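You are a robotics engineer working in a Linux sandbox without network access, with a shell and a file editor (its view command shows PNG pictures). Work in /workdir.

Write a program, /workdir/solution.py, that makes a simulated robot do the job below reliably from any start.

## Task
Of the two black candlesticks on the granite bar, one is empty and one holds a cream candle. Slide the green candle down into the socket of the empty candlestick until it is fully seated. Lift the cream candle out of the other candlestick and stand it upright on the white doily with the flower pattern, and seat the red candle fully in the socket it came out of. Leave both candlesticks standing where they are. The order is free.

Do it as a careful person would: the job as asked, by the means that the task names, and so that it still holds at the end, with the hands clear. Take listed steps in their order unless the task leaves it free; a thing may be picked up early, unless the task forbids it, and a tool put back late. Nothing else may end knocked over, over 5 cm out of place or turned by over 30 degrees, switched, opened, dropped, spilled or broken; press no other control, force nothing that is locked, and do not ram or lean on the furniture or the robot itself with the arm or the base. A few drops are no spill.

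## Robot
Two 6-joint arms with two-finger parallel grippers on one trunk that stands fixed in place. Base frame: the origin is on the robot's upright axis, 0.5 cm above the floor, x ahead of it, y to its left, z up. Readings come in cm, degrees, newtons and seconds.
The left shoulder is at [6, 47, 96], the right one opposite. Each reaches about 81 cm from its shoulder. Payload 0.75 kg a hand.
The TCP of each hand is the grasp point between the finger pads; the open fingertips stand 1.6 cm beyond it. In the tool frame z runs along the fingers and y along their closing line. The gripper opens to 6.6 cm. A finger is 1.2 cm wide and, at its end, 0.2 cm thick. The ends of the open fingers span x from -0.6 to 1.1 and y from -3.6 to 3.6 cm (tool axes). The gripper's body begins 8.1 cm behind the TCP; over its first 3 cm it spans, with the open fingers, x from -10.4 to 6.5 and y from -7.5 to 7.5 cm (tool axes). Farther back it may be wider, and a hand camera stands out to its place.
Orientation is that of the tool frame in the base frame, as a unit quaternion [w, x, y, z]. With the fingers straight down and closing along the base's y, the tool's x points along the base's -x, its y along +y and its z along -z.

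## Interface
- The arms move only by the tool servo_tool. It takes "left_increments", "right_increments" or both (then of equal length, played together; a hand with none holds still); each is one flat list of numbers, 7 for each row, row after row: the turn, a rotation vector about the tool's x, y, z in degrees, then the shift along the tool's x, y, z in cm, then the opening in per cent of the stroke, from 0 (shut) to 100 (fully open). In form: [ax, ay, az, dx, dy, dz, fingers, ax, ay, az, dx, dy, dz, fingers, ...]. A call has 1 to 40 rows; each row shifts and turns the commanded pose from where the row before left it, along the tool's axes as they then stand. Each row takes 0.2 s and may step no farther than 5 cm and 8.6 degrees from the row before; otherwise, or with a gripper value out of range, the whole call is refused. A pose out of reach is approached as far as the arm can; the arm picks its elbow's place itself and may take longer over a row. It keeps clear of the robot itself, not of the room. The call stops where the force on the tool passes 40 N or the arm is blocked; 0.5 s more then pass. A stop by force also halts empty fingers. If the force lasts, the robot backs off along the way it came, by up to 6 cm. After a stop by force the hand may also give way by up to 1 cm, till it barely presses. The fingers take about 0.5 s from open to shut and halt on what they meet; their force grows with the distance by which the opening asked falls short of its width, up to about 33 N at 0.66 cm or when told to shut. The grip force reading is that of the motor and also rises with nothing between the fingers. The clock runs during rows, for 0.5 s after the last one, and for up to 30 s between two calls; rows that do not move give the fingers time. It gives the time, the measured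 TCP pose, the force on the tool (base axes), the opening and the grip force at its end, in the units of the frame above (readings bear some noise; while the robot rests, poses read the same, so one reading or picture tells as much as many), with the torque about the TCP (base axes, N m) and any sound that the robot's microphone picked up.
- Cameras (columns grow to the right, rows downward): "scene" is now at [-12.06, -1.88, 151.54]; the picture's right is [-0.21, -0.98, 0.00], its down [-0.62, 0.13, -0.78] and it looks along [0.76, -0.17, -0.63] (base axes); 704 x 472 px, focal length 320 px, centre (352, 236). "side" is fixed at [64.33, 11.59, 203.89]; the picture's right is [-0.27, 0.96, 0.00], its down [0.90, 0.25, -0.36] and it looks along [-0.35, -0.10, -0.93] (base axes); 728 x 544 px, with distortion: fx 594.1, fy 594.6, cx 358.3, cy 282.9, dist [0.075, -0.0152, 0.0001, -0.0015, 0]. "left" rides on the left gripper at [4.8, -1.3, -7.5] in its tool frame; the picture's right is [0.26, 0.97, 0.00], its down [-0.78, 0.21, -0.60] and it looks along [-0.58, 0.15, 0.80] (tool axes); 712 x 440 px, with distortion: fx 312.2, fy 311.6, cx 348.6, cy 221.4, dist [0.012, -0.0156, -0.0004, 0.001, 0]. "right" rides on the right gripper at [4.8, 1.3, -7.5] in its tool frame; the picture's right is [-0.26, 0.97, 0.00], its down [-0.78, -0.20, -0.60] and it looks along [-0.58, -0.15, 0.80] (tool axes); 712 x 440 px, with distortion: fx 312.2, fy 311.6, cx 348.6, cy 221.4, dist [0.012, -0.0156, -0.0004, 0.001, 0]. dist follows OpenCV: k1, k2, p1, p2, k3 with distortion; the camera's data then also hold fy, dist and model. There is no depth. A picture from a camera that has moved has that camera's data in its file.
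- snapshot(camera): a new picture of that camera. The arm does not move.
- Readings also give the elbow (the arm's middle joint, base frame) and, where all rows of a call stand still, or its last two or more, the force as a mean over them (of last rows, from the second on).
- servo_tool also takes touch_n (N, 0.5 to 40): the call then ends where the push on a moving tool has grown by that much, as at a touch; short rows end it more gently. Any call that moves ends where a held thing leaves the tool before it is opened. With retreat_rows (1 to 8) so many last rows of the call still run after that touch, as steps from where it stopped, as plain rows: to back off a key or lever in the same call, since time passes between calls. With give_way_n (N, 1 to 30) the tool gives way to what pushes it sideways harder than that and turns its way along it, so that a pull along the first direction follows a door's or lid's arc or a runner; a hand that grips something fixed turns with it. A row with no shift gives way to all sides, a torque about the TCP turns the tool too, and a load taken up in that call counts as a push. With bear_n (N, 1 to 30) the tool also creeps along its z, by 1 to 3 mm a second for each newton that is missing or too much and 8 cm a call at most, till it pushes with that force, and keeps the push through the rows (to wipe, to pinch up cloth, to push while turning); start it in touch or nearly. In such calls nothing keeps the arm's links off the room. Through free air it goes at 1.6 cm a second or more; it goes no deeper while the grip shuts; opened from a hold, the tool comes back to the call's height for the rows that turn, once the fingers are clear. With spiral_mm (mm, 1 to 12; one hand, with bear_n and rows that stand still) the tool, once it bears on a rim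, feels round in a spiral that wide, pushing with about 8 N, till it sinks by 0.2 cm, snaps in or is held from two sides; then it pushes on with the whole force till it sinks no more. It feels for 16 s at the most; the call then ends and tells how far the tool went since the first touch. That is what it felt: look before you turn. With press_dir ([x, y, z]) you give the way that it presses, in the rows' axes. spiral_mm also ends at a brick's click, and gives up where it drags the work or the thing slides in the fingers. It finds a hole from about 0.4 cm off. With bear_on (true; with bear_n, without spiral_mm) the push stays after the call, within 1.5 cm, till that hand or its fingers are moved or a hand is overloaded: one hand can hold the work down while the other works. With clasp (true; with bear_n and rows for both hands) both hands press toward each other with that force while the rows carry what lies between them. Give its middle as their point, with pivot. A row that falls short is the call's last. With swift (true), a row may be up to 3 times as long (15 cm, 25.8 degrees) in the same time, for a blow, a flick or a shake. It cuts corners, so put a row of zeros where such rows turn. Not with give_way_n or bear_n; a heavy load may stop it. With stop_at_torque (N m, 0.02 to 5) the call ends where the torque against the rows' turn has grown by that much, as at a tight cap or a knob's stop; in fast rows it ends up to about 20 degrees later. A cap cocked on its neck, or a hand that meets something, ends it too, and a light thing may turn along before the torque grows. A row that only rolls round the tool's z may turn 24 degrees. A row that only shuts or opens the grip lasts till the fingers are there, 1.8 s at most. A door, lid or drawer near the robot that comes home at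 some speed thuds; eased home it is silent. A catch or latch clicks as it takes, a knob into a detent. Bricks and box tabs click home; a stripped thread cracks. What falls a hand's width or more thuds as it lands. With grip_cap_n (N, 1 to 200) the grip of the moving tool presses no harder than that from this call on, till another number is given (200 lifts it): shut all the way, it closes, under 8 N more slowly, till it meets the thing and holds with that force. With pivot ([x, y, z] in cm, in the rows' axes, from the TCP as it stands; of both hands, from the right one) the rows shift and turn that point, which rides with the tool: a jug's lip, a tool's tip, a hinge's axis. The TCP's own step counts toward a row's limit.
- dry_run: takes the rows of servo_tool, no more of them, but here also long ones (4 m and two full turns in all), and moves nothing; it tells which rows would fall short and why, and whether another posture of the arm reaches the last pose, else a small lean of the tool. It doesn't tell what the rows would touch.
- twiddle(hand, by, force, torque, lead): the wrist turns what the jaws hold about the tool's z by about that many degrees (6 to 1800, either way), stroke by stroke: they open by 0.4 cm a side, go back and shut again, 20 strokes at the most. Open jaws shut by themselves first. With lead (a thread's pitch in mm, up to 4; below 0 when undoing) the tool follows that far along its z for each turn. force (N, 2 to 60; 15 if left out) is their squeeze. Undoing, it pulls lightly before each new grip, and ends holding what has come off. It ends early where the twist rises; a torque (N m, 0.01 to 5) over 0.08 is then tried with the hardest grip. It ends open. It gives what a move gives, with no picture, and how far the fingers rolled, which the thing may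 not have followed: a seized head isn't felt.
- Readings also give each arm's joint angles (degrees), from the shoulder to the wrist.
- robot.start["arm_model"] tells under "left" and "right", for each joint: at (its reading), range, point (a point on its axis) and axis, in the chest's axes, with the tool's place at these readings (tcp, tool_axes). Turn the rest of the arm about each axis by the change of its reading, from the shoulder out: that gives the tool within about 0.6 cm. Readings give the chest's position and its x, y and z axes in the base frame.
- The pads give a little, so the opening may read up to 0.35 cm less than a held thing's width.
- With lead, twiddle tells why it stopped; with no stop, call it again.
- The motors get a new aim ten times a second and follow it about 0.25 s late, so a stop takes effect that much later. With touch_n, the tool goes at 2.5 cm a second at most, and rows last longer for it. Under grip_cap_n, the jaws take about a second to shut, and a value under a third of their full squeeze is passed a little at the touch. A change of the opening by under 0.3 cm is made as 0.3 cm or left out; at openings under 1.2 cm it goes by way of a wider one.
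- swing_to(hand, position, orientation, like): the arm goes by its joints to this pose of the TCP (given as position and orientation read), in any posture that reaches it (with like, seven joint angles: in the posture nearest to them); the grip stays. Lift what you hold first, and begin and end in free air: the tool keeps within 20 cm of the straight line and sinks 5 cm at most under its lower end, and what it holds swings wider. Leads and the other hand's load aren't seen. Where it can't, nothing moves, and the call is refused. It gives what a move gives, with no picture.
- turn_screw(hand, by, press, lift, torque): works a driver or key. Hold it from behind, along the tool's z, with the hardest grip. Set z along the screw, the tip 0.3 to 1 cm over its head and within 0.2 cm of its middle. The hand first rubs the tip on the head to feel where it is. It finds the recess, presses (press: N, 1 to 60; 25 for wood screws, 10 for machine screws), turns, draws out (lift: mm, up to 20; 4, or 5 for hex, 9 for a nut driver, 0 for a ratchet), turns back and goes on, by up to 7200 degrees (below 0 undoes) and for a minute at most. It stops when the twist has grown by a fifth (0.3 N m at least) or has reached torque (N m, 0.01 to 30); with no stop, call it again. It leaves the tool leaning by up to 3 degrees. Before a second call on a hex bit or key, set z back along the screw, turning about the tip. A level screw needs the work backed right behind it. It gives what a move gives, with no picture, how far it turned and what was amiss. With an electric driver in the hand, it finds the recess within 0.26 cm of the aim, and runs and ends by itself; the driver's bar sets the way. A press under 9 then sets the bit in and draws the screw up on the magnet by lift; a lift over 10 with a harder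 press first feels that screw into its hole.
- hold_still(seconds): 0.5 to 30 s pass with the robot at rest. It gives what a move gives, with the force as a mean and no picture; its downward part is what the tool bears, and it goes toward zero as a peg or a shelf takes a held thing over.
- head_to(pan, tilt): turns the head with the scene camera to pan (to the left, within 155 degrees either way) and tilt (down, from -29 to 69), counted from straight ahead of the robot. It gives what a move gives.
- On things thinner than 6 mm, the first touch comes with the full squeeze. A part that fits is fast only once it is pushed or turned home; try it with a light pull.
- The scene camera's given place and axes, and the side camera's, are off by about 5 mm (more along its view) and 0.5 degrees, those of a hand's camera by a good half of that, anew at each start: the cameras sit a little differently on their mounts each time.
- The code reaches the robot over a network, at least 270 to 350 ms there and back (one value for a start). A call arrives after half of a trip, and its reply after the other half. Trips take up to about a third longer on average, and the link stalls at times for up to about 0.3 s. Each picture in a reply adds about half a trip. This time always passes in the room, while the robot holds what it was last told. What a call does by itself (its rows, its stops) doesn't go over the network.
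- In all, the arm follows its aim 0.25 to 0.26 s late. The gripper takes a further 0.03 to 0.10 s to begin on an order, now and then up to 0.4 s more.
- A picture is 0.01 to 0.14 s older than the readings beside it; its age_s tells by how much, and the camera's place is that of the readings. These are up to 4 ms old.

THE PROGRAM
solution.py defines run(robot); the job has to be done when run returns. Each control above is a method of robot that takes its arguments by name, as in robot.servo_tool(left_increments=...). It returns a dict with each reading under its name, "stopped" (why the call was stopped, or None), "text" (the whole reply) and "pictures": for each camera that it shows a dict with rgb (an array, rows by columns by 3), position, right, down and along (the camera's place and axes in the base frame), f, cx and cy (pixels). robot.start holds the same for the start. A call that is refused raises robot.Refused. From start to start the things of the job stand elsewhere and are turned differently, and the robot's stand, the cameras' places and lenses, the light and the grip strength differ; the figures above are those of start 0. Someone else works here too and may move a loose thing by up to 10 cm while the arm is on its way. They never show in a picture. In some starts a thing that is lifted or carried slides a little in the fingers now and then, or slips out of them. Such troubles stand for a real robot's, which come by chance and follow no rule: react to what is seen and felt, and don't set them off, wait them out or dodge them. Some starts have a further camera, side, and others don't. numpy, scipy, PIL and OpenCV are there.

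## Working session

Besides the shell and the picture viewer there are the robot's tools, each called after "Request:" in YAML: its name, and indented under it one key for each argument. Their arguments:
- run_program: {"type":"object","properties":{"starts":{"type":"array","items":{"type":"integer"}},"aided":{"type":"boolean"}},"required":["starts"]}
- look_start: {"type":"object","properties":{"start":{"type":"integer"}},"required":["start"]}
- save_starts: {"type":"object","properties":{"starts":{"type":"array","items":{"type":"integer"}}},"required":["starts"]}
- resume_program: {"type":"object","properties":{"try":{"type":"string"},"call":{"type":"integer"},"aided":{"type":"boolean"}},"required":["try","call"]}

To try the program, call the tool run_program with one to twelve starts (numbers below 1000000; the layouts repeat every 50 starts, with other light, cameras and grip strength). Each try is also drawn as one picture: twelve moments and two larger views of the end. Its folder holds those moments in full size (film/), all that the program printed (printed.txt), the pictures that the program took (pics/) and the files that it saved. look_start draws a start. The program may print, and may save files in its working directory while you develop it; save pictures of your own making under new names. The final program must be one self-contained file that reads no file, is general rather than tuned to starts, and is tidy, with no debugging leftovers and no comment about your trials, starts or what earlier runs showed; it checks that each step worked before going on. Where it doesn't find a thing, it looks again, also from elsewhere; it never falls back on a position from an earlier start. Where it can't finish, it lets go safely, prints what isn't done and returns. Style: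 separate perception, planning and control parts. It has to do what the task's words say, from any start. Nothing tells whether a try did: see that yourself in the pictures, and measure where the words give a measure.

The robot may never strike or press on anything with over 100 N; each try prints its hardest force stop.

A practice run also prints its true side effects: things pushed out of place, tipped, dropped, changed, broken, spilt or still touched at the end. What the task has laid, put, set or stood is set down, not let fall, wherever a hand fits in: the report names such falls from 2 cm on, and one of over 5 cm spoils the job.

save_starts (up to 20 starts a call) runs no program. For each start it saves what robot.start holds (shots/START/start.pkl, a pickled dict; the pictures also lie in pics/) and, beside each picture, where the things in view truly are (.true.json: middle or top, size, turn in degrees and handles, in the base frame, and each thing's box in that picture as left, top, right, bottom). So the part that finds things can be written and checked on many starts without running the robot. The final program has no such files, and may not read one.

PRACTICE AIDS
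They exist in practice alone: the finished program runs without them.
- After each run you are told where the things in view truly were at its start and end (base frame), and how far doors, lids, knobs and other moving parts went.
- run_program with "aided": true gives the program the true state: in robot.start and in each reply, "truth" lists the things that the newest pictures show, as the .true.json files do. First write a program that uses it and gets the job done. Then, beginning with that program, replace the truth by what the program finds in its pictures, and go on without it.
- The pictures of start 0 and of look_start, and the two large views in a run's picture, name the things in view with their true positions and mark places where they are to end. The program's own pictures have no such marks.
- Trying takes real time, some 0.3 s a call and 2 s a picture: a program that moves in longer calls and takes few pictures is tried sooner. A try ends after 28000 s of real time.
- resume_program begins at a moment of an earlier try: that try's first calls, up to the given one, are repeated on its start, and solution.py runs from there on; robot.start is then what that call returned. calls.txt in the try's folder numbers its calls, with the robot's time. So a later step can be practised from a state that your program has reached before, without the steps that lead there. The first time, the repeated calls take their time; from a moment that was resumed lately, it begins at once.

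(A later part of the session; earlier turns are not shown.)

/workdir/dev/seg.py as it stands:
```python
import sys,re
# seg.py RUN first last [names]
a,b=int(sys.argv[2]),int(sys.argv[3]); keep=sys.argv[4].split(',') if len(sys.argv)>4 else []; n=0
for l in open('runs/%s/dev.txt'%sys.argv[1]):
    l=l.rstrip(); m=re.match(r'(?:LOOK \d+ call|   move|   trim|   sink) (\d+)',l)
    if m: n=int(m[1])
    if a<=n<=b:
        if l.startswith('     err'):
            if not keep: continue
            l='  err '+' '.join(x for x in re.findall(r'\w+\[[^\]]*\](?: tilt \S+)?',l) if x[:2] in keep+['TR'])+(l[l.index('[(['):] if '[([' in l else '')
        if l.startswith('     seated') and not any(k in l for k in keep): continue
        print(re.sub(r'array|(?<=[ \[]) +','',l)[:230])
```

```bash
cd /workdir && for r in 18 19 20 21; do echo == $r; grep -E '^PLAN|##|\[\(\[|tilt (9|18)[0-9]/' runs/015_start$r/dev.txt | grep -v SOUND | sed -E 's/(fi|se)\[[^]]*\] ?//g; s/ +/ /g; s/(cr|gr|re)\[[^]]*\] ([^t])/\2/g;  s/(cr|gr|re)\[[^]]*\] ([^t])/\2/g' | awk '/^ err/{if(e++>0)next} !/^ err/{e=0} {print}' | cut -c1-150; done; python3 dev/seg.py 015_start18 17 24 cr | cut -c1-200
```

```text
== 18
PLAN cream right cost 0.10 [54. 46.] [42. 46.] bar [ 67.16 -17.92 87.33] axes [0. 0. 1.] [0. 0. 1.]
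## Setback: the candle left the fingers
 err [([43.1, 12.5, 90.5], 0), ([32.0, -12.5, 3.5], 180), ([51.1, -19.8, 90.5], 0)]
## Setback: no clear way for the left hand
 err [([43.1, 12.5, 90.5], 0), ([32.0, -12.5, 3.5], 180), ([51.1, -19.8, 90.5], 0)]
## Setback: no clear way for the right hand
 err [([43.1, 12.5, 90.5], 0), ([32.0, -12.5, 3.5], 180), ([51.1, -19.8, 90.5], 0)]
PLAN green left cost 0.16 [-12. 30.] [-30. 30.] first candlestick [ 58.7 13.97 112.76] axes [0. 0. 1.] [0. 0. 1.]
 err [([43.1, 12.5, 90.5], 0), ([32.0, -12.5, 3.5], 180), ([51.1, -19.8, 90.5], 0)]
## Setback: stopped in row 8 (left hand): the held thing left the tool; the commanded pose is now the measured one
 err [([44.9, 9.3, 90.5], 0), ([32.0, -12.5, 3.5], 180), ([51.1, -19.8, 90.5], 0)]
PLAN green left cost 3.55 [-18. 42.] [ 45. 132.] bar [37.92 13.92 90.43] axes [ 0. 0. -1.] [-0.71 -0.71 -0. ]
 err [([44.9, 9.3, 90.5], 0), ([32.0, -12.5, 3.5], 180), ([51.1, -19.8, 90.5], 0)]
## Setback: the green candle isn't as planned for
PLAN green left cost 0.15 [-18. 30.] [-30. 30.] first candlestick [ 58.57 14.02 112.88] axes [0. 0. 1.] [0. 0. 1.]
 err [([44.9, 9.3, 90.5], 0), ([32.0, -12.5, 3.5], 180), ([51.1, -19.8, 90.5], 0)]
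PLAN red right cost 0.02 [12. 50.] [54. 50.] second candlestick [ 36.22 -6.27 112.82] axes [0. 0. 1.] [0. 0. 1.]
 err gr[ 0.01 -0.15 -0.07] tilt 0/0 [([58.5, 14.3, 115.7], 0), ([32.0, -12.5, 3.5], 180), ([51.1, -19.8, 90.5], 0)]
## Setback: the candle left the fingers
 err gr[-0.01 -0.19 -0.06] tilt 0/0 [([58.5, 14.3, 115.7], 0), ([32.0, -12.5, 3.5], 180), ([48.2, -21.4, 90.5], 0)]
PLAN red right cost 4.32 [-60. 138.] [45. 48.] bar [34.08 10.08 90.39] axes [ 0. 0. -1.] [ 0.71 0.71 -0. ]
 err gr[-0.02 -0.2 -0.06] tilt 0/0 re[-0.11 -0.24 -0.12] tilt 180/0 [([58.5, 14.3, 115.7], 0), ([32.0, -12.5, 3.5], 180), ([48.2, -21.4, 90.5], 0)]
## Setback: the red candle isn't as planned for
PLAN red right cost 0.03 [54. 46.] [54. 46.] second candlestick [ 36.17 -6.31 112.8 ] axes [0. 0. 1.] [0. 0. 1.]
 err gr[-0.05 -0.26 -0.09] tilt 0/0 [([58.5, 14.3, 115.7], 0), ([32.0, -12.5, 3.5], 180), ([48.2, -21.4, 90.5], 0)]
## Setback: no clear way for the left hand
 err gr[-0.06 -0.28 -0.11] tilt 0/0 re[-0.06 -0.28 -0.14] tilt 1/0 [([58.5, 14.3, 115.7], 0), ([32.0, -12.5, 3.5], 180), ([36.2, -6.1, 115.7], 0)]
## Setback: no clear way for the right hand
 err gr[-0.06 -0.28 -0.11] tilt 0/0 re[-0.06 -0.28 -0.14] tilt 1/0 [([58.5, 14.3, 115.7], 0), ([32.0, -12.5, 3.5], 180), ([36.2, -6.1, 115.7], 0)]
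## Setback: no clear way for the left hand
 err gr[-0.06 -0.29 -0.13] tilt 1/0 re[-0.07 -0.28 -0.15] tilt 1/0 [([58.5, 14.3, 115.7], 0), ([32.0, -12.5, 3.5], 180), ([36.2, -6.1, 115.7], 0)]
## Setback: no clear way for the right hand
 err gr[-0.06 -0.29 -0.13] tilt 1/0 re[-0.07 -0.28 -0.15] tilt 1/0 [([58.5, 14.3, 115.7], 0), ([32.0, -12.5, 3.5], 180), ([36.2, -6.1, 115.7], 0)]
## Not done: the cream candle isn't in its place
## end t=531 cpu=205
== 19
PLAN cream right cost 0.31 [42. 42.] [24. 42.] bar [ 72.62 -24.96 87.06] axes [0. 0. 1.] [0. 0. 1.]
## Setback: the candle left the fingers
 err [([45.8, 7.4, 89.3], 0), ([69.6, -21.1, 89.3], 0), ([57.0, -19.3, 89.3], 0)]
PLAN cream right cost 11.74 [60. 38.] [-135. 128.] bar [ 64.08 -31.92 89.51] axes [ 0. 0. -1.] [ 0.71 0.71 -0. ]
## Setback: the cream candle isn't as planned for
PLAN cream right cost 1.07 [66. 30.] [36. 30.] bar [ 74.78 -22.88 86.92] axes [0. 0. 1.] [0. 0. 1.]
PLAN green left cost 0.96 [-12. 26.] [-30. 26.] first candlestick [ 63.16 12.1 111.86] axes [0. 0. 1.] [0. 0. 1.]
## Setback: the candle left the fingers
 err [([48.3, 15.0, 89.2], 90), ([75.0, -22.7, 89.3], 0), ([57.0, -19.3, 89.3], 0)]
PLAN green left cost 1.38 [ 84. 112.] [-30. 22.] first candlestick [ 63.11 12. 111.84] axes [ 0.11 0.99 -0. ] [0. 0. 1.]
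 err gr[-0.08 -0.17 0.23] tilt 90/90 re[-0.14 -0.21 0.18] 
PLAN red right cost 0.02 [48. 46.] [42. 46.] second candlestick [ 46.24 -8.84 111.89] axes [0. 0. 1.] [0. 0. 1.]
## Done: the green and red candles are seated and the cream one stands on the doily.
## end t=313 cpu=52
== 20
PLAN cream right cost 0.27 [54. 38.] [30. 38.] bar [ 71.88 -18.78 87.52] axes [0. 0. 1.] [0. 0. 1.]
## Setback: stopped in row 6 (right hand): the held thing left the tool; the commanded pose is now the measured one
 err [([43.2, 9.8, 90.7], 0), ([40.1, -0.3, 115.9], 0), ([53.4, -16.8, 90.7], 0)]
PLAN cream right cost 0.27 [54. 38.] [30. 38.] bar [ 71.88 -18.78 88.14] axes [0. 0. 1.] [0. 0. 1.]
PLAN green left cost 0.25 [-72. 34.] [-30. 34.] first candlestick [ 56.36 15.1 113.18] axes [0. 0. 1.] [0. 0. 1.]
## Setback: the candle left the fingers
 err [([43.1, 17.9, 90.7], 0), ([71.9, -18.0, 90.7], 0), ([53.4, -16.8, 90.7], 0)]
PLAN green left cost 5.48 [-12. 42.] [ 90. 132.] bar [42. 20.71 90.78] axes [ 0. 0. -1.] [-0. -1. -0.]
## Setback: the green candle isn't as planned for
PLAN green left cost 0.10 [-12. 34.] [-30. 34.] first candlestick [ 55.99 14.99 113.17] axes [0. 0. 1.] [0. 0. 1.]
PLAN red right cost 0.06 [ 6. 38.] [54. 38.] second candlestick [ 39.94 -0.49 113.2 ] axes [0. 0. 1.] [0. 0. 1.]
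## Setback: the candle left the fingers
 err gr[-0.22 -0.14 0.1 ] tilt 1/0 [([56.1, 15.3, 115.9], 0), ([71.9, -18.0, 90.7], 0), ([55.2, -18.9, 90.7], 0)]
PLAN red right cost 5.47 [ 6. 42.] [-180. 132.] bar [ 57.29 -18. 90.79] axes [ 0. 0. -1.] [ 1. 0. -0.]
## Setback: the red candle isn't as planned for
PLAN red right cost 0.05 [ 6. 38.] [54. 38.] second candlestick [ 39.94 -0.48 113.27] axes [0. 0. 1.] [0. 0. 1.]
## Done: the green and red candles are seated and the cream one stands on the doily.
## end t=329 cpu=54
== 21
PLAN cream right cost 0.43 [48. 38.] [30. 38.] bar [ 72.06 -17.57 86.85] axes [0. 0. 1.] [0. 0. 1.]
PLAN green left cost 0.06 [-30. 38.] [-36. 38.] first candlestick [ 55.84 14.46 111.87] axes [0. 0. 1.] [0. 0. 1.]
## Setback: the candle left the fingers
 err [([43.7, -1.4, 89.4], 90), ([72.3, -17.6, 89.5], 0), ([55.2, -17.5, 89.5], 0)]
PLAN green left cost 1.61 [ 96. 128.] [-36. 38.] first candlestick [ 55.76 14.11 111.98] axes [-0.1 0.99 -0. ] [0. 0. 1.]
 err gr[-0.25 0.07 0.16] tilt 90/90 re[-0.3 0.07 0.13] 
PLAN red right cost 0.02 [54. 46.] [48. 46.] second candlestick [ 42.93 -8.26 112.02] axes [0. 0. 1.] [0. 0. 1.]
## Setback: the candle left the fingers
 err gr[-0.22 0.06 0.13] tilt 1/180 [([55.9, 14.2, 114.7], 180), ([72.3, -17.6, 89.5], 0), ([55.9, -19.5, 89.5], 0)]
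PLAN red right cost 3.90 [-78. 130.] [45. 40.] bar [34.08 10.08 89.62] axes [ 0. 0. -1.] [ 0.71 0.71 -0. ]
 err gr[-0.22 0.07 0.13] tilt 1/180 re[-0.31 -0.01 0.1 ] tilt 180/0 
## Setback: the red candle isn't as planned for
PLAN red right cost 0.02 [42. 50.] [48. 50.] second candlestick [ 43.02 -8.18 112.05] axes [0. 0. 1.] [0. 0. 1.]
## Done: the green and red candles are seated and the cream one stands on the doily.
## end t=327 cpu=55
 move 17 r 1 to [36.4 -6.2 118.5] off [0.02 0.06 -0.01] ++--++ F23
 move 18 r 1 to [36.4 -6.2 120.5] off [-0.1 0.12 -0.03] ++--++ F25
LOOK 5 call 19 t=36 cr/ri 0.78, se/ri 0.44
 err cr[0.07 -0.15 -0.21] tilt 0/0 TRUE[-0.1 0.1 4.05]
 held [0.13 0.1 3.69] pitch 46.6 roll 0.5 [([-0. , 0.08, 4.04])]
 route inset 11 risk 0.05
 move 20 r 5 to [37.6 -7.3 124.5] off [-0.15 0.07 0.15] -+-+++ F16
## SOUND ['heard: thud']
## SOUND ['heard: thud, thud']
## Setback: the candle left the fingers
 grip False 6.57
 route risk 0.05
 move 24 r 6 to [27. -38. 126.] off [-0.29 -0.02 0.13] -+--+- F18
```

View /workdir/runs/015_start19/film.png

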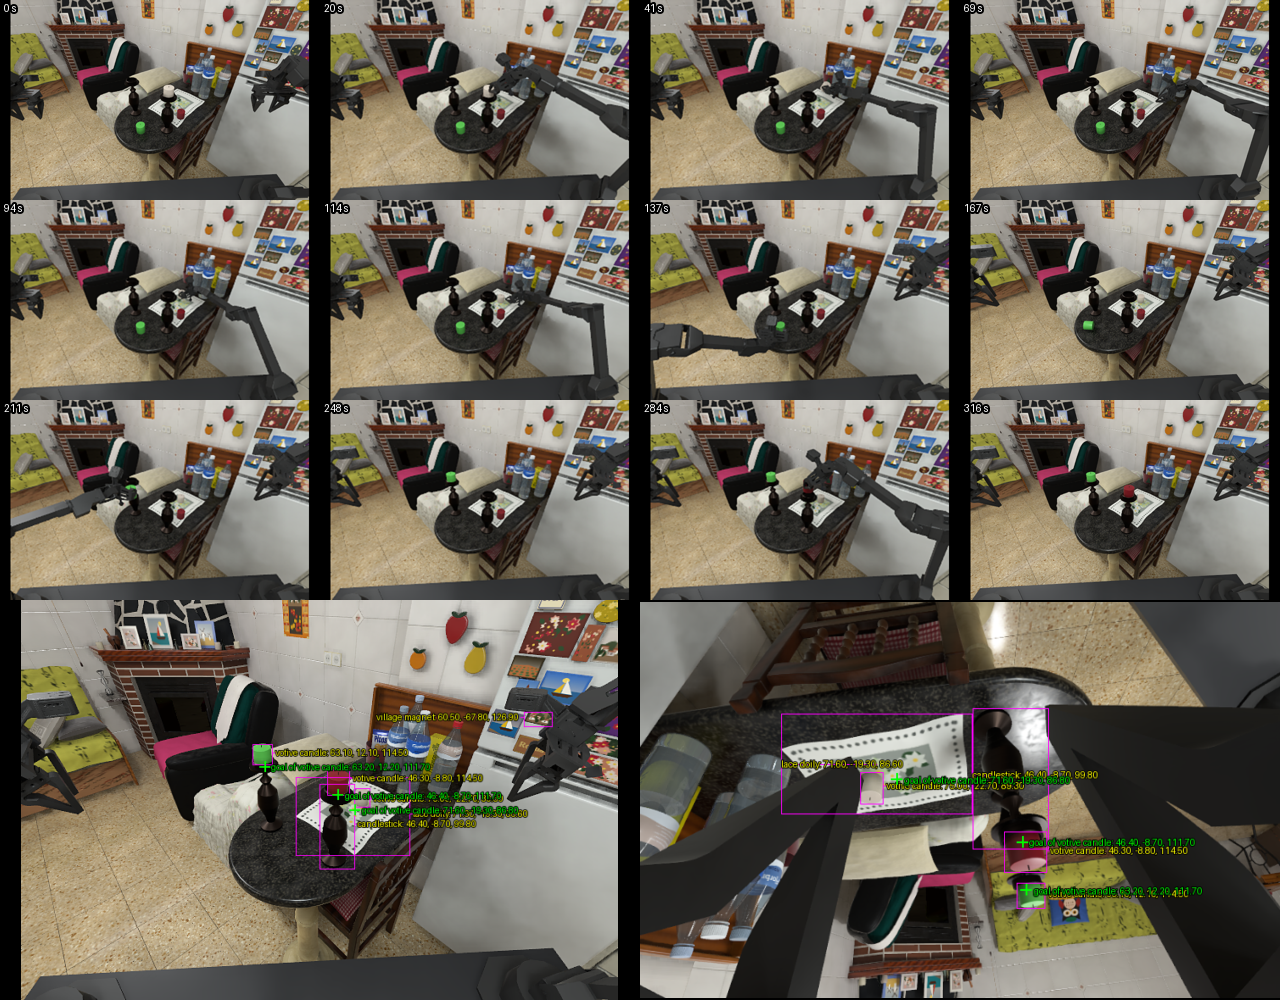

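```bash
cd /workdir && cat src/a_head.py src/b1_view.py
```

```text
"""Seats a green and a red candle in two candlesticks and stands a cream one on a doily.

Lengths are in cm, angles in radians unless named otherwise. A thing's frame has its origin
in the middle of its foot and z along its axis.
"""
from dataclasses import dataclass
from functools import cached_property, partial
from itertools import takewhile

import cv2
import numpy as np
from scipy.spatial.transform import Rotation

UP = np.array([0.0, 0.0, 1.0])
TCP = np.zeros(3)
CANDLE_R, CANDLE_H = 2.68, 5.42
MIDDLE = CANDLE_H / 2 * UP
STICK_R, RING_R, SEAT_H, RIM_H = 4.46, 3.36, 25.14, 26.53
DOILY_HALF = np.array([19.1, 14.0])
BAR_END_R, BAR_HALF_WIDTH = 24.5, 21.0
SIDES = ("left", "right")
CANDLES = ("cream", "green", "red")
STICKS = ("first candlestick", "second candlestick")


# ------------------------------------------------------------------ geometry

def unit(v):
    return v / np.maximum(np.linalg.norm(v, axis=-1, keepdims=True), 1e-12)


def ramp(value, zero, one):
    return np.clip((value - zero) / (one - zero), 0, 1)


def rotation(vector):
    return Rotation.from_rotvec(vector).as_matrix()


def rotation_vector(matrix):
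    return Rotation.from_matrix(matrix).as_rotvec()


def turn_between(a, b):
    """The rotation vector of the smallest turn from direction a to direction b."""
    cross = np.cross(a, b)
    return unit(cross) * np.arctan2(np.linalg.norm(cross), a @ b)


@dataclass
class Pose:
    """A frame: its origin and its axes as columns."""
    p: np.ndarray
    R: np.ndarray

    @staticmethod
    def upright(x, y, z):
        return Pose(np.array([x, y, z], float), np.eye(3))

    def __matmul__(self, other):
        return Pose(self.p + self.R @ other.p, self.R @ other.R)

    def inverse(self):
        return Pose(-self.R.T @ self.p, self.R.T)

    def apply(self, points):
        return points @ self.R.T + self.p

    def shifted(self, shift):
        return Pose(self.p + shift, self.R)

    def twisted(self, twist, pivot):
        """Turned by twist[3:] about a pivot and shifted by twist[:3]."""
        turn = rotation(twist[3:])
        return Pose(pivot + turn @ (self.p - pivot) + twist[:3], turn @ self.R)

    def twist_to(self, other, pivot):
        turn = other.R @ self.R.T
        return np.r_[other.p - pivot - turn @ (self.p - pivot), rotation_vector(turn)]


def in_steps(poses, cm, degrees):
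    """Poses along the straight ways between the given ones, at most that far apart."""
    steps = poses[:1]
    for before, after in zip(poses, poses[1:]):
        twist = before.twist_to(after, before.p)
        count = 1 + int(max(np.linalg.norm(twist[:3]) / cm, np.degrees(np.linalg.norm(twist[3:])) / degrees))
        steps += [before.twisted(twist * (k + 1) / count, before.p) for k in range(count)]
    return steps


END_OVER_END = Pose(CANDLE_H * UP, np.diag([1.0, -1.0, -1.0]))


def tool_axes(heading, pitch):
    """Tool axes with the fingers along a heading, pitched down, and closing level."""
    heading, pitch = np.broadcast_arrays(heading, pitch)
    z = np.stack([np.cos(heading) * np.cos(pitch), np.sin(heading) * np.cos(pitch), -np.sin(pitch)], -1)
    y = np.stack([-np.sin(heading), np.cos(heading), np.zeros(heading.shape)], -1)
    return np.stack([np.cross(y, z), y, z], -1)


def bearing(R):
    """The heading and the pitch of tool axes."""
    return np.arctan2(-R[..., 0, 1], R[..., 1, 1]), np.arctan2(-R[..., 2, 2], -R[..., 2, 0])


def level_directions(step, end=360):
    return [rotation(np.radians(degrees) * UP)[:, 0] for degrees in range(0, end, step)]


def at_rest(place, axis):
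    """The stable pose nearest to an axis of a candle on a level top, with its middle over a place."""
    if axis[2] > 0.7:
        return Pose.upright(*place)
    if axis[2] < -0.7:
        return Pose.upright(*place) @ END_OVER_END
    R = tool_axes(np.arctan2(axis[1], axis[0]), 0.0)
    return Pose(place + CANDLE_R * UP - R @ MIDDLE, R)


class Linkage:
    """One arm's kinematics, elbow up, and its bulk as spheres."""

    def __init__(self, side, start):
        model = start["arm_model"][side]
        points = np.array(model["point"])
        self.shoulder = points[1] + start["chest position"]
        self.upper = np.linalg.norm(points[3] - points[1])
        self.fore = np.linalg.norm(points[5] - points[3])
        self.hand = np.linalg.norm(model["tcp"] - points[5])
        self.inward = -1.0 if side == "left" else 1.0
        half = [(0.25, 3.2, 1.0, 0.75), (0.2, 3.5, -0.6, 1.0), (0.2, 3.8, -2.6, 1.6), (0.4, 4.3, -5.2, 2.3),
                (1.0, 5.1, -7.8, 2.4), (-1.5, 5.1, -8.0, 2.4), (1.5, 2.2, -10.0, 2.8), (-2.0, 2.2, -10.0, 2.8)]
        middle = [(4.9, 1.3 * self.inward, -8.2, 1.8), (-5.5, 0, -11.5, 2.6), (-8.2, 0, -10.8, 3.2),
                  (0, 0, -13.5, 4.0), (-1.5, 0, -17.0, 4.5), (0, 0, -20.0, 4.2)]
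        spheres = np.array(half + [(x, -y, z, r) for x, y, z, r in half] + middle)
        self.hand_centres = spheres[:, :3]
        self.fore_shares = np.linspace(0.15, 1, 6)
        self.radii = np.r_[spheres[:, 3], np.linspace(4.0, 5.5, 6)]

    def solve(self, p, R):
        """Joint angles, wrist and elbow for arrays of tool poses."""
        wrist = p - self.hand * R[..., 2]
        w = wrist - self.shoulder
        swing = np.arctan2(w[..., 1], w[..., 0])
        span = np.linalg.norm(w, axis=-1)
        lean = np.arctan2(np.hypot(w[..., 0], w[..., 1]), w[..., 2])

        def corner(near, far):
            return np.arccos(np.clip((near ** 2 + span ** 2 - far ** 2) / (2 * near * span), -1, 1))

        upper, fore = lean - corner(self.upper, self.fore), lean + corner(self.fore, self.upper)
        frame = tool_axes(swing, fore - np.pi / 2)
        M = np.swapaxes(frame, -1, -2) @ R
        joints = np.stack([swing, upper, fore - upper, np.arctan2(M[..., 1, 2], M[..., 0, 2]),
                           np.arccos(np.clip(M[..., 2, 2], -1, 1)), np.arctan2(M[..., 2, 1], -M[..., 2, 0])], -1)
        return joints, wrist, wrist - self.fore * frame[..., 2]

    def joints(self, pose):
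        return self.solve(pose.p, pose.R)[0]

    def pose(self, q):
        frame = tool_axes(q[0], q[1] + q[2] - np.pi / 2)
        R = frame @ Rotation.from_euler("ZYZ", q[3:]).as_matrix()
        elbow = self.shoulder + self.upper * tool_axes(q[0], q[1] - np.pi / 2)[:, 2]
        return Pose(elbow + self.fore * frame[:, 2] + self.hand * R[:, 2], R)

    def bulk(self, p, R):
        """Centres of the spheres that hold the hand and the forearm."""
        _, wrist, elbow = self.solve(p, R)
        hand = p[..., None, :] + self.hand_centres @ np.swapaxes(R, -1, -2)
        fore = wrist[..., None, :] + self.fore_shares[:, None] * (elbow - wrist)[..., None, :]
        return np.concatenate([hand, fore], -2)


# ------------------------------------------------------- perception: pictures

# Turned shapes, as (radius, height) from the foot up.
CANDLE_SHAPE = np.array([(0, 0), (CANDLE_R, 0), (CANDLE_R, CANDLE_H), (0, CANDLE_H)])
STICK_SHAPE = np.array([(0, 0), (4.0, 0), (4.0, 1.0), (1.49, 2.48), (1.96, 4.89), (3.76, 9.97), (3.26, 14.91),
                        (1.2, 17.93), (1.95, 19.43), (0.78, 20.96), (0.78, 23.57), (STICK_R, 24.44),
                        (STICK_R, 24.94), (RING_R, 24.94), (RING_R, RIM_H), (0, RIM_H)])


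class Body:
    """A candle or candlestick at a pose in a camera's frame."""

    def __init__(self, name, pose):
        self.shape, self.colour = (CANDLE_SHAPE, name) if name in CANDLES else (STICK_SHAPE, "black")
        self.foot, self.axis = pose.p, pose.R[:, 2]
        self.eye_height = -self.foot @ self.axis
        out = -self.foot - self.eye_height * self.axis
        self.eye_distance, self.toward = np.linalg.norm(out), unit(out)
        self.across = np.cross(self.axis, self.toward)

    def rings(self, arc=np.pi):
        """Points round the shape's circles, up to arc either way from the side that faces the camera."""
        angle = np.linspace(-arc, arc, 41)[:, None]
        circle = np.cos(angle) * self.toward + np.sin(angle) * self.across
        return self.foot + self.shape[:, 1, None, None] * self.axis + self.shape[:, 0, None, None] * circle

    def solids(self, arc=np.pi):
        rings = self.rings(arc)
        return np.concatenate([rings[1:-2], rings[2:-1]], 1)

    def inside(self, points):
        """Surface points drawn well into the body."""
        height = ((points - self.foot) @ self.axis)[:, None]
        out = points - self.foot - height * self.axis
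        out -= unit(out) * 0.7
        return self.foot + np.clip(height, 0.8, self.shape[-1, 1] - 0.8) * self.axis + out

    def contour(self, step):
        """Points where sight lines graze the surface, step radians apart, with tangents and outward directions."""
        far, height = self.eye_distance, self.eye_height
        r, h = self.shape.T
        along = unit(np.diff(self.shape, axis=0))
        normal = np.column_stack([along[:, 1], -along[:, 0]])
        level = normal[:, 0] * r[:-1] - normal[:, 1] * (height - h[:-1])
        sight = np.maximum(np.hypot(far, height - h), 3)
        rows = []
        for i in range(1, len(r) - 1):
            if along[i - 1] @ normal[i] > 1e-3:
                angle = np.linspace(0, 2 * np.pi, int(2 * np.pi * r[i] / step / sight[i]) + 4, endpoint=False)
                faces = normal[i - 1:i + 1, :1] * far * np.cos(angle) > level[i - 1:i + 1, None]
                outward = normal[i - 1] + normal[i]
                rows += [(r[i], h[i], a, 0, 0, 1, *outward) for a in angle[faces[0] != faces[1]]]
            if abs(level[i]) < normal[i, 0] * far:
                angle = np.arccos(level[i] / (normal[i, 0] * far))
                length = np.hypot(r[i + 1] - r[i], h[i + 1] - h[i])
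                count = int(length * far / step / sight[i] ** 2)
                rows += [(*(self.shape[i] + along[i] * length * (k + 0.5) / count), a, *along[i], 0, *normal[i])
                         for k in range(count) for a in (angle, -angle)]
        r, h, angle, t_out, t_up, t_round, n_out, n_up = np.array(rows).reshape(-1, 8).T[..., None]
        out = np.cos(angle) * self.toward + np.sin(angle) * self.across
        return (self.foot + r * out + h * self.axis,
                t_out * out + t_up * self.axis + t_round * np.cross(self.axis, out),
                n_out * out + n_up * self.axis)


@dataclass
class Fit:
    """The twist that lays a body on its picture, the covariance that is left, and how well it fits (0 to 1)."""
    twist: np.ndarray
    covariance: np.ndarray
    quality: float


class View:
    """A picture, freed of lens distortion and set in a blank margin."""
    MARGIN, SPACING = 80, 2.5

    def __init__(self, picture):
        rgb = np.asarray(picture["rgb"], np.float32)
        axes = np.column_stack([picture["right"], picture["down"], picture["along"]])
        self.stated = Pose(np.array(picture["position"], float), Rotation.from_matrix(axes).as_matrix())
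        self.focal = np.array([picture["f"], picture.get("fy") or picture["f"]])
        self.centre = np.array([picture["cx"], picture["cy"]]) - 0.5 + self.MARGIN
        self.size = np.array(rgb.shape[1::-1]) + 2 * self.MARGIN
        lens, canvas = (np.vstack([np.column_stack([np.diag(self.focal), self.centre - margin]), UP])
                        for margin in (self.MARGIN, 0))
        dist = np.zeros(5) if picture.get("dist") is None else np.array(picture["dist"], float)
        maps = cv2.initUndistortRectifyMap(lens, dist, None, canvas, self.size.tolist(), cv2.CV_32FC1)
        self.valid = cv2.remap(np.ones(rgb.shape[:2], np.uint8), *maps, cv2.INTER_NEAREST) > 0
        rgb = cv2.remap(rgb, *maps, cv2.INTER_LINEAR, borderMode=cv2.BORDER_REPLICATE)
        self.tone = np.sqrt(cv2.GaussianBlur(rgb, (0, 0), 0.7) + 4)
        tones = self.tone[self.valid][::7]
        self.pale = np.median(tones[tones.min(-1) >= np.percentile(tones.min(-1), 75)], axis=0)
        self.light = self.tone ** 2 / min(self.pale.mean() ** 2, 190)
        self.true_white = None

    @cached_property
    def tints(self):
        """For each colour, how far each pixel has it (0 to 1). Telling cream from grey takes a true white."""
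        white = self.pale if self.true_white is None else self.true_white
        red, green, blue = cv2.split(2 * np.log(self.tone / white))
        light = self.light.max(-1)
        cream = ramp(np.maximum(abs(green - red), abs(green - blue)), 0.4, 0.22)
        if self.true_white is not None:
            warm = ramp(red - green, 0.005, 0.03) * ramp(green - blue, 0.0, 0.02) * ramp(green - blue, 0.16, 0.11)
            cream *= 0.3 + 0.7 * warm
        return {"green": ramp(green - red, 0.2, 0.45) * ramp(green - blue, 0.15, 0.35) * ramp(light, 0.15, 0.3),
                "red": ramp(red - green, 0.15, 0.5) * ramp(green - blue, 0.15, 0.03) * ramp(light, 0.12, 0.24),
                "cream": cream * ramp(light, 0.25, 0.45),
                "black": ramp(light, 0.7, 0.25)}

    @cached_property
    def edges(self):
        """How distinct an edge runs across each of eight directions: sharp maps and widened ones."""
        gx, gy = (cv2.Sobel(self.tone, cv2.CV_32F, *order, scale=1 / 8) for order in ((1, 0), (0, 1)))
        xx, xy, yy = (np.einsum("ijk,ijk->ij", a, b) for a, b in ((gx, gx), (gx, gy), (gy, gy)))
        angles = np.arange(8, dtype=np.float32) * np.pi / 8
        slopes = [np.sqrt(abs(xx * c * c + 2 * xy * c * s + yy * s * s))
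                  for c, s in zip(np.cos(angles), np.sin(angles))]
        excess = [np.maximum(slopes[k] - slopes[k - 4], 0) ** 2 for k in range(8)]
        return [np.array([cv2.GaussianBlur(cv2.dilate(e / (e + 0.2), np.ones((width, width))), (0, 0), width / 3)
                          for e in excess]) for width in (3, 7)]

    def project(self, points):
        return self.centre + self.focal * points[..., :2] / np.maximum(points[..., 2:], 0.3)

    def index(self, pixels):
        nearest = np.clip(np.round(pixels), 0, self.size - 1).astype(int)
        return nearest[..., 1], nearest[..., 0]

    def paint(self, image, solids, value):
        """Fills in convex solids, each given by its corners."""
        for corners in solids:
            if corners[:, 2].max() > 1:
                pixels = np.round(4 * np.clip(self.project(corners), -8000, 8000)).astype(np.int32)
                cv2.fillConvexPoly(image, cv2.convexHull(pixels), float(value), shift=2)
        return image

    def outline(self, body, clear=None):
        """Points, pixels and outward normals of a body's silhouette, within the mask clear if given."""
        points, tangents, outward = body.contour(self.SPACING / self.focal[0])
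        pixels = self.project(points)
        plane = np.cross(points, tangents)
        normals = unit(plane[:, :2] * np.sign((plane * outward).sum(-1, keepdims=True)))
        silhouette = self.paint(np.zeros(self.valid.shape, np.uint8), body.solids(), 1)
        keep = (silhouette[self.index(pixels + 2.5 * normals)] == 0) & (points[:, 2] > 2)
        keep &= ((pixels > 0) & (pixels < self.size)).all(-1)
        if clear is not None:
            keep &= clear[self.index(pixels)]
        return points[keep], pixels[keep], normals[keep]

    def likeness(self, body, clear, twists, pivot):
        """A rough measure of how well the body fits after each of many twists."""
        points, _, normals = self.outline(body)
        if len(points) < 8:
            return np.zeros(len(twists))
        stride = 1 + len(points) // 90
        points, normals = points[::stride], normals[::stride]
        near = int(np.linalg.norm(points.mean(0)) < 40)
        turns = np.swapaxes(rotation(twists[:, 3:]), 1, 2)
        pixels, core = (self.project((p - pivot) @ turns + pivot + twists[:, None, :3])
                        for p in (points, body.inside(points)))
        rim, core = self.index(pixels), self.index(core)
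        direction = np.round(np.arctan2(normals[:, 1], normals[:, 0]) * 8 / np.pi).astype(int) % 8
        edges = self.edges[near][(direction, *rim)]
        if body.colour == "black":
            inner, outer = (self.tone[..., 1][self.index(pixels + way * (2 + 3 * near) * normals)] for way in (-1, 1))
            edges *= 0.5 + 0.5 * np.tanh(2 * (outer - inner))
        edge = (edges * clear[rim]).sum(1) / (clear[rim].sum(1) + 0.1 * len(points))
        return edge * self.colour_fit(body, clear, core)

    def colour_fit(self, body, clear, at):
        return ramp((self.tints[body.colour][at] * clear[at]).sum(-1) / np.maximum(clear[at].sum(-1), 1), 0.2, 0.75)

    def nearest_edges(self, pixels, normals, reach, faint):
        """For each outline pixel, the offset along its normal to the likeliest edge, and how distinct that is."""
        offsets = np.arange(-np.ceil(2 * reach) - 2, np.ceil(2 * reach) + 2.1, 0.5)
        lines = pixels[:, None] + offsets[:, None] * normals[:, None]
        run = normals[:, None, ::-1] * [1, -1]
        strips = [cv2.remap(self.tone, np.float32(lines + k * run), None, cv2.INTER_LINEAR) for k in (-1, 0, 1)]
        tones = sum(strips) / 3
        askew = np.linalg.norm(strips[2] - strips[0], axis=-1)[:, 2:-2] / 2
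        slope = np.maximum(np.linalg.norm(tones[:, 3:-1] - tones[:, 1:-3], axis=-1) - askew, 0)
        steep = np.linalg.norm(tones[:, 2:] ** 2 - tones[:, :-2] ** 2, axis=-1)
        before, here, after = steep[:, :-2], steep[:, 1:-1], steep[:, 2:]
        distinct = ((here >= before) & (here > after)) * slope ** 2 / (slope ** 2 + faint ** 2 + askew ** 2)
        best = (distinct * slope ** 0.25 * np.exp(-0.5 * (offsets[2:-2] / reach) ** 2)).argmax(1)
        pick = np.arange(len(best)), best
        bend = np.minimum(before[pick] - 2 * here[pick] + after[pick], -1e-6)
        fine = np.clip(0.25 * (before[pick] - after[pick]) / bend, -0.25, 0.25)
        inner, outer = (tones[pick[0], np.clip(best + k, 0, len(offsets) - 1)].mean(-1) for k in (-2, 6))
        glare = 0.48 * (outer - inner) / (outer + inner)
        return offsets[2:-2][best] + fine + glare, distinct[pick]

    def refine(self, body_at, clear, twist, pivot, prior):
        """Draws a twisted body's outline onto the nearest edges, by robust least squares."""
        stiffness = np.linalg.inv(prior)
        for reach in (5, 3.5, 2.5, 1.8, 1.4, 1.2)[2 * int(np.linalg.norm(pivot) > 40):]:
            body = body_at(twist)
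            points, pixels, normals = self.outline(body, clear)
            if len(points) < 6:
                return Fit(twist, prior, 0.0)
            offsets, distinct = self.nearest_edges(pixels, normals, reach, 0.14 if body.colour == "cream" else 0.28)
            slant = -(normals * (pixels - self.centre)).sum(1)
            by_shift = np.column_stack([normals * self.focal, slant]) / points[:, 2:]
            J = np.column_stack([by_shift, np.cross(points - pivot - twist[:3], by_shift)])
            step = np.zeros(6)
            for _ in range(4):
                weighted = J.T * 0.5 * distinct / (1 + (2 * (offsets - J @ step) / reach) ** 2) ** 2
                covariance = np.linalg.inv(weighted @ J + stiffness)
                step = covariance @ (weighted @ offsets - stiffness @ twist)
            twist = twist + step
        on_edge = (distinct * np.exp(-0.5 * ((offsets - J @ step) / 0.6) ** 2)).sum()
        by_chance = 0.2 * (np.linalg.slogdet(prior)[1] - np.linalg.slogdet(covariance)[1])
        core = self.index(self.project(body.inside(points)))
        return Fit(twist, covariance, (on_edge - by_chance) / (len(points) + 4) * self.colour_fit(body, clear, core))

    def fit(self, body_at, clear, pivot, prior):
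        """The best fit of a body whose twist about the pivot has the covariance prior."""
        random = np.random.default_rng(0)
        scale = np.linalg.cholesky(prior).T
        best = np.zeros((1, 6))
        for width, count in ((1.3, 3000), (0.3, 40)):
            draws = (best + width * random.standard_normal((count, len(best), 6))).reshape(-1, 6)
            merit = self.likeness(body_at(np.zeros(6)), clear, draws @ scale, pivot)
            best = draws[np.argsort(-merit * np.exp(-0.004 * (draws ** 2).sum(1)))[:40]]
        starts = [np.zeros(6)]
        for twist in best @ scale:
            apart = self.project(pivot + np.array(starts)[:, :3]) - self.project(pivot + twist[:3])
            if len(starts) < 4 and np.linalg.norm(apart, axis=1).min() > 1.5:
                starts.append(twist)
        return max((self.refine(body_at, clear, twist, pivot, prior) for twist in starts), key=lambda f: f.quality)
```

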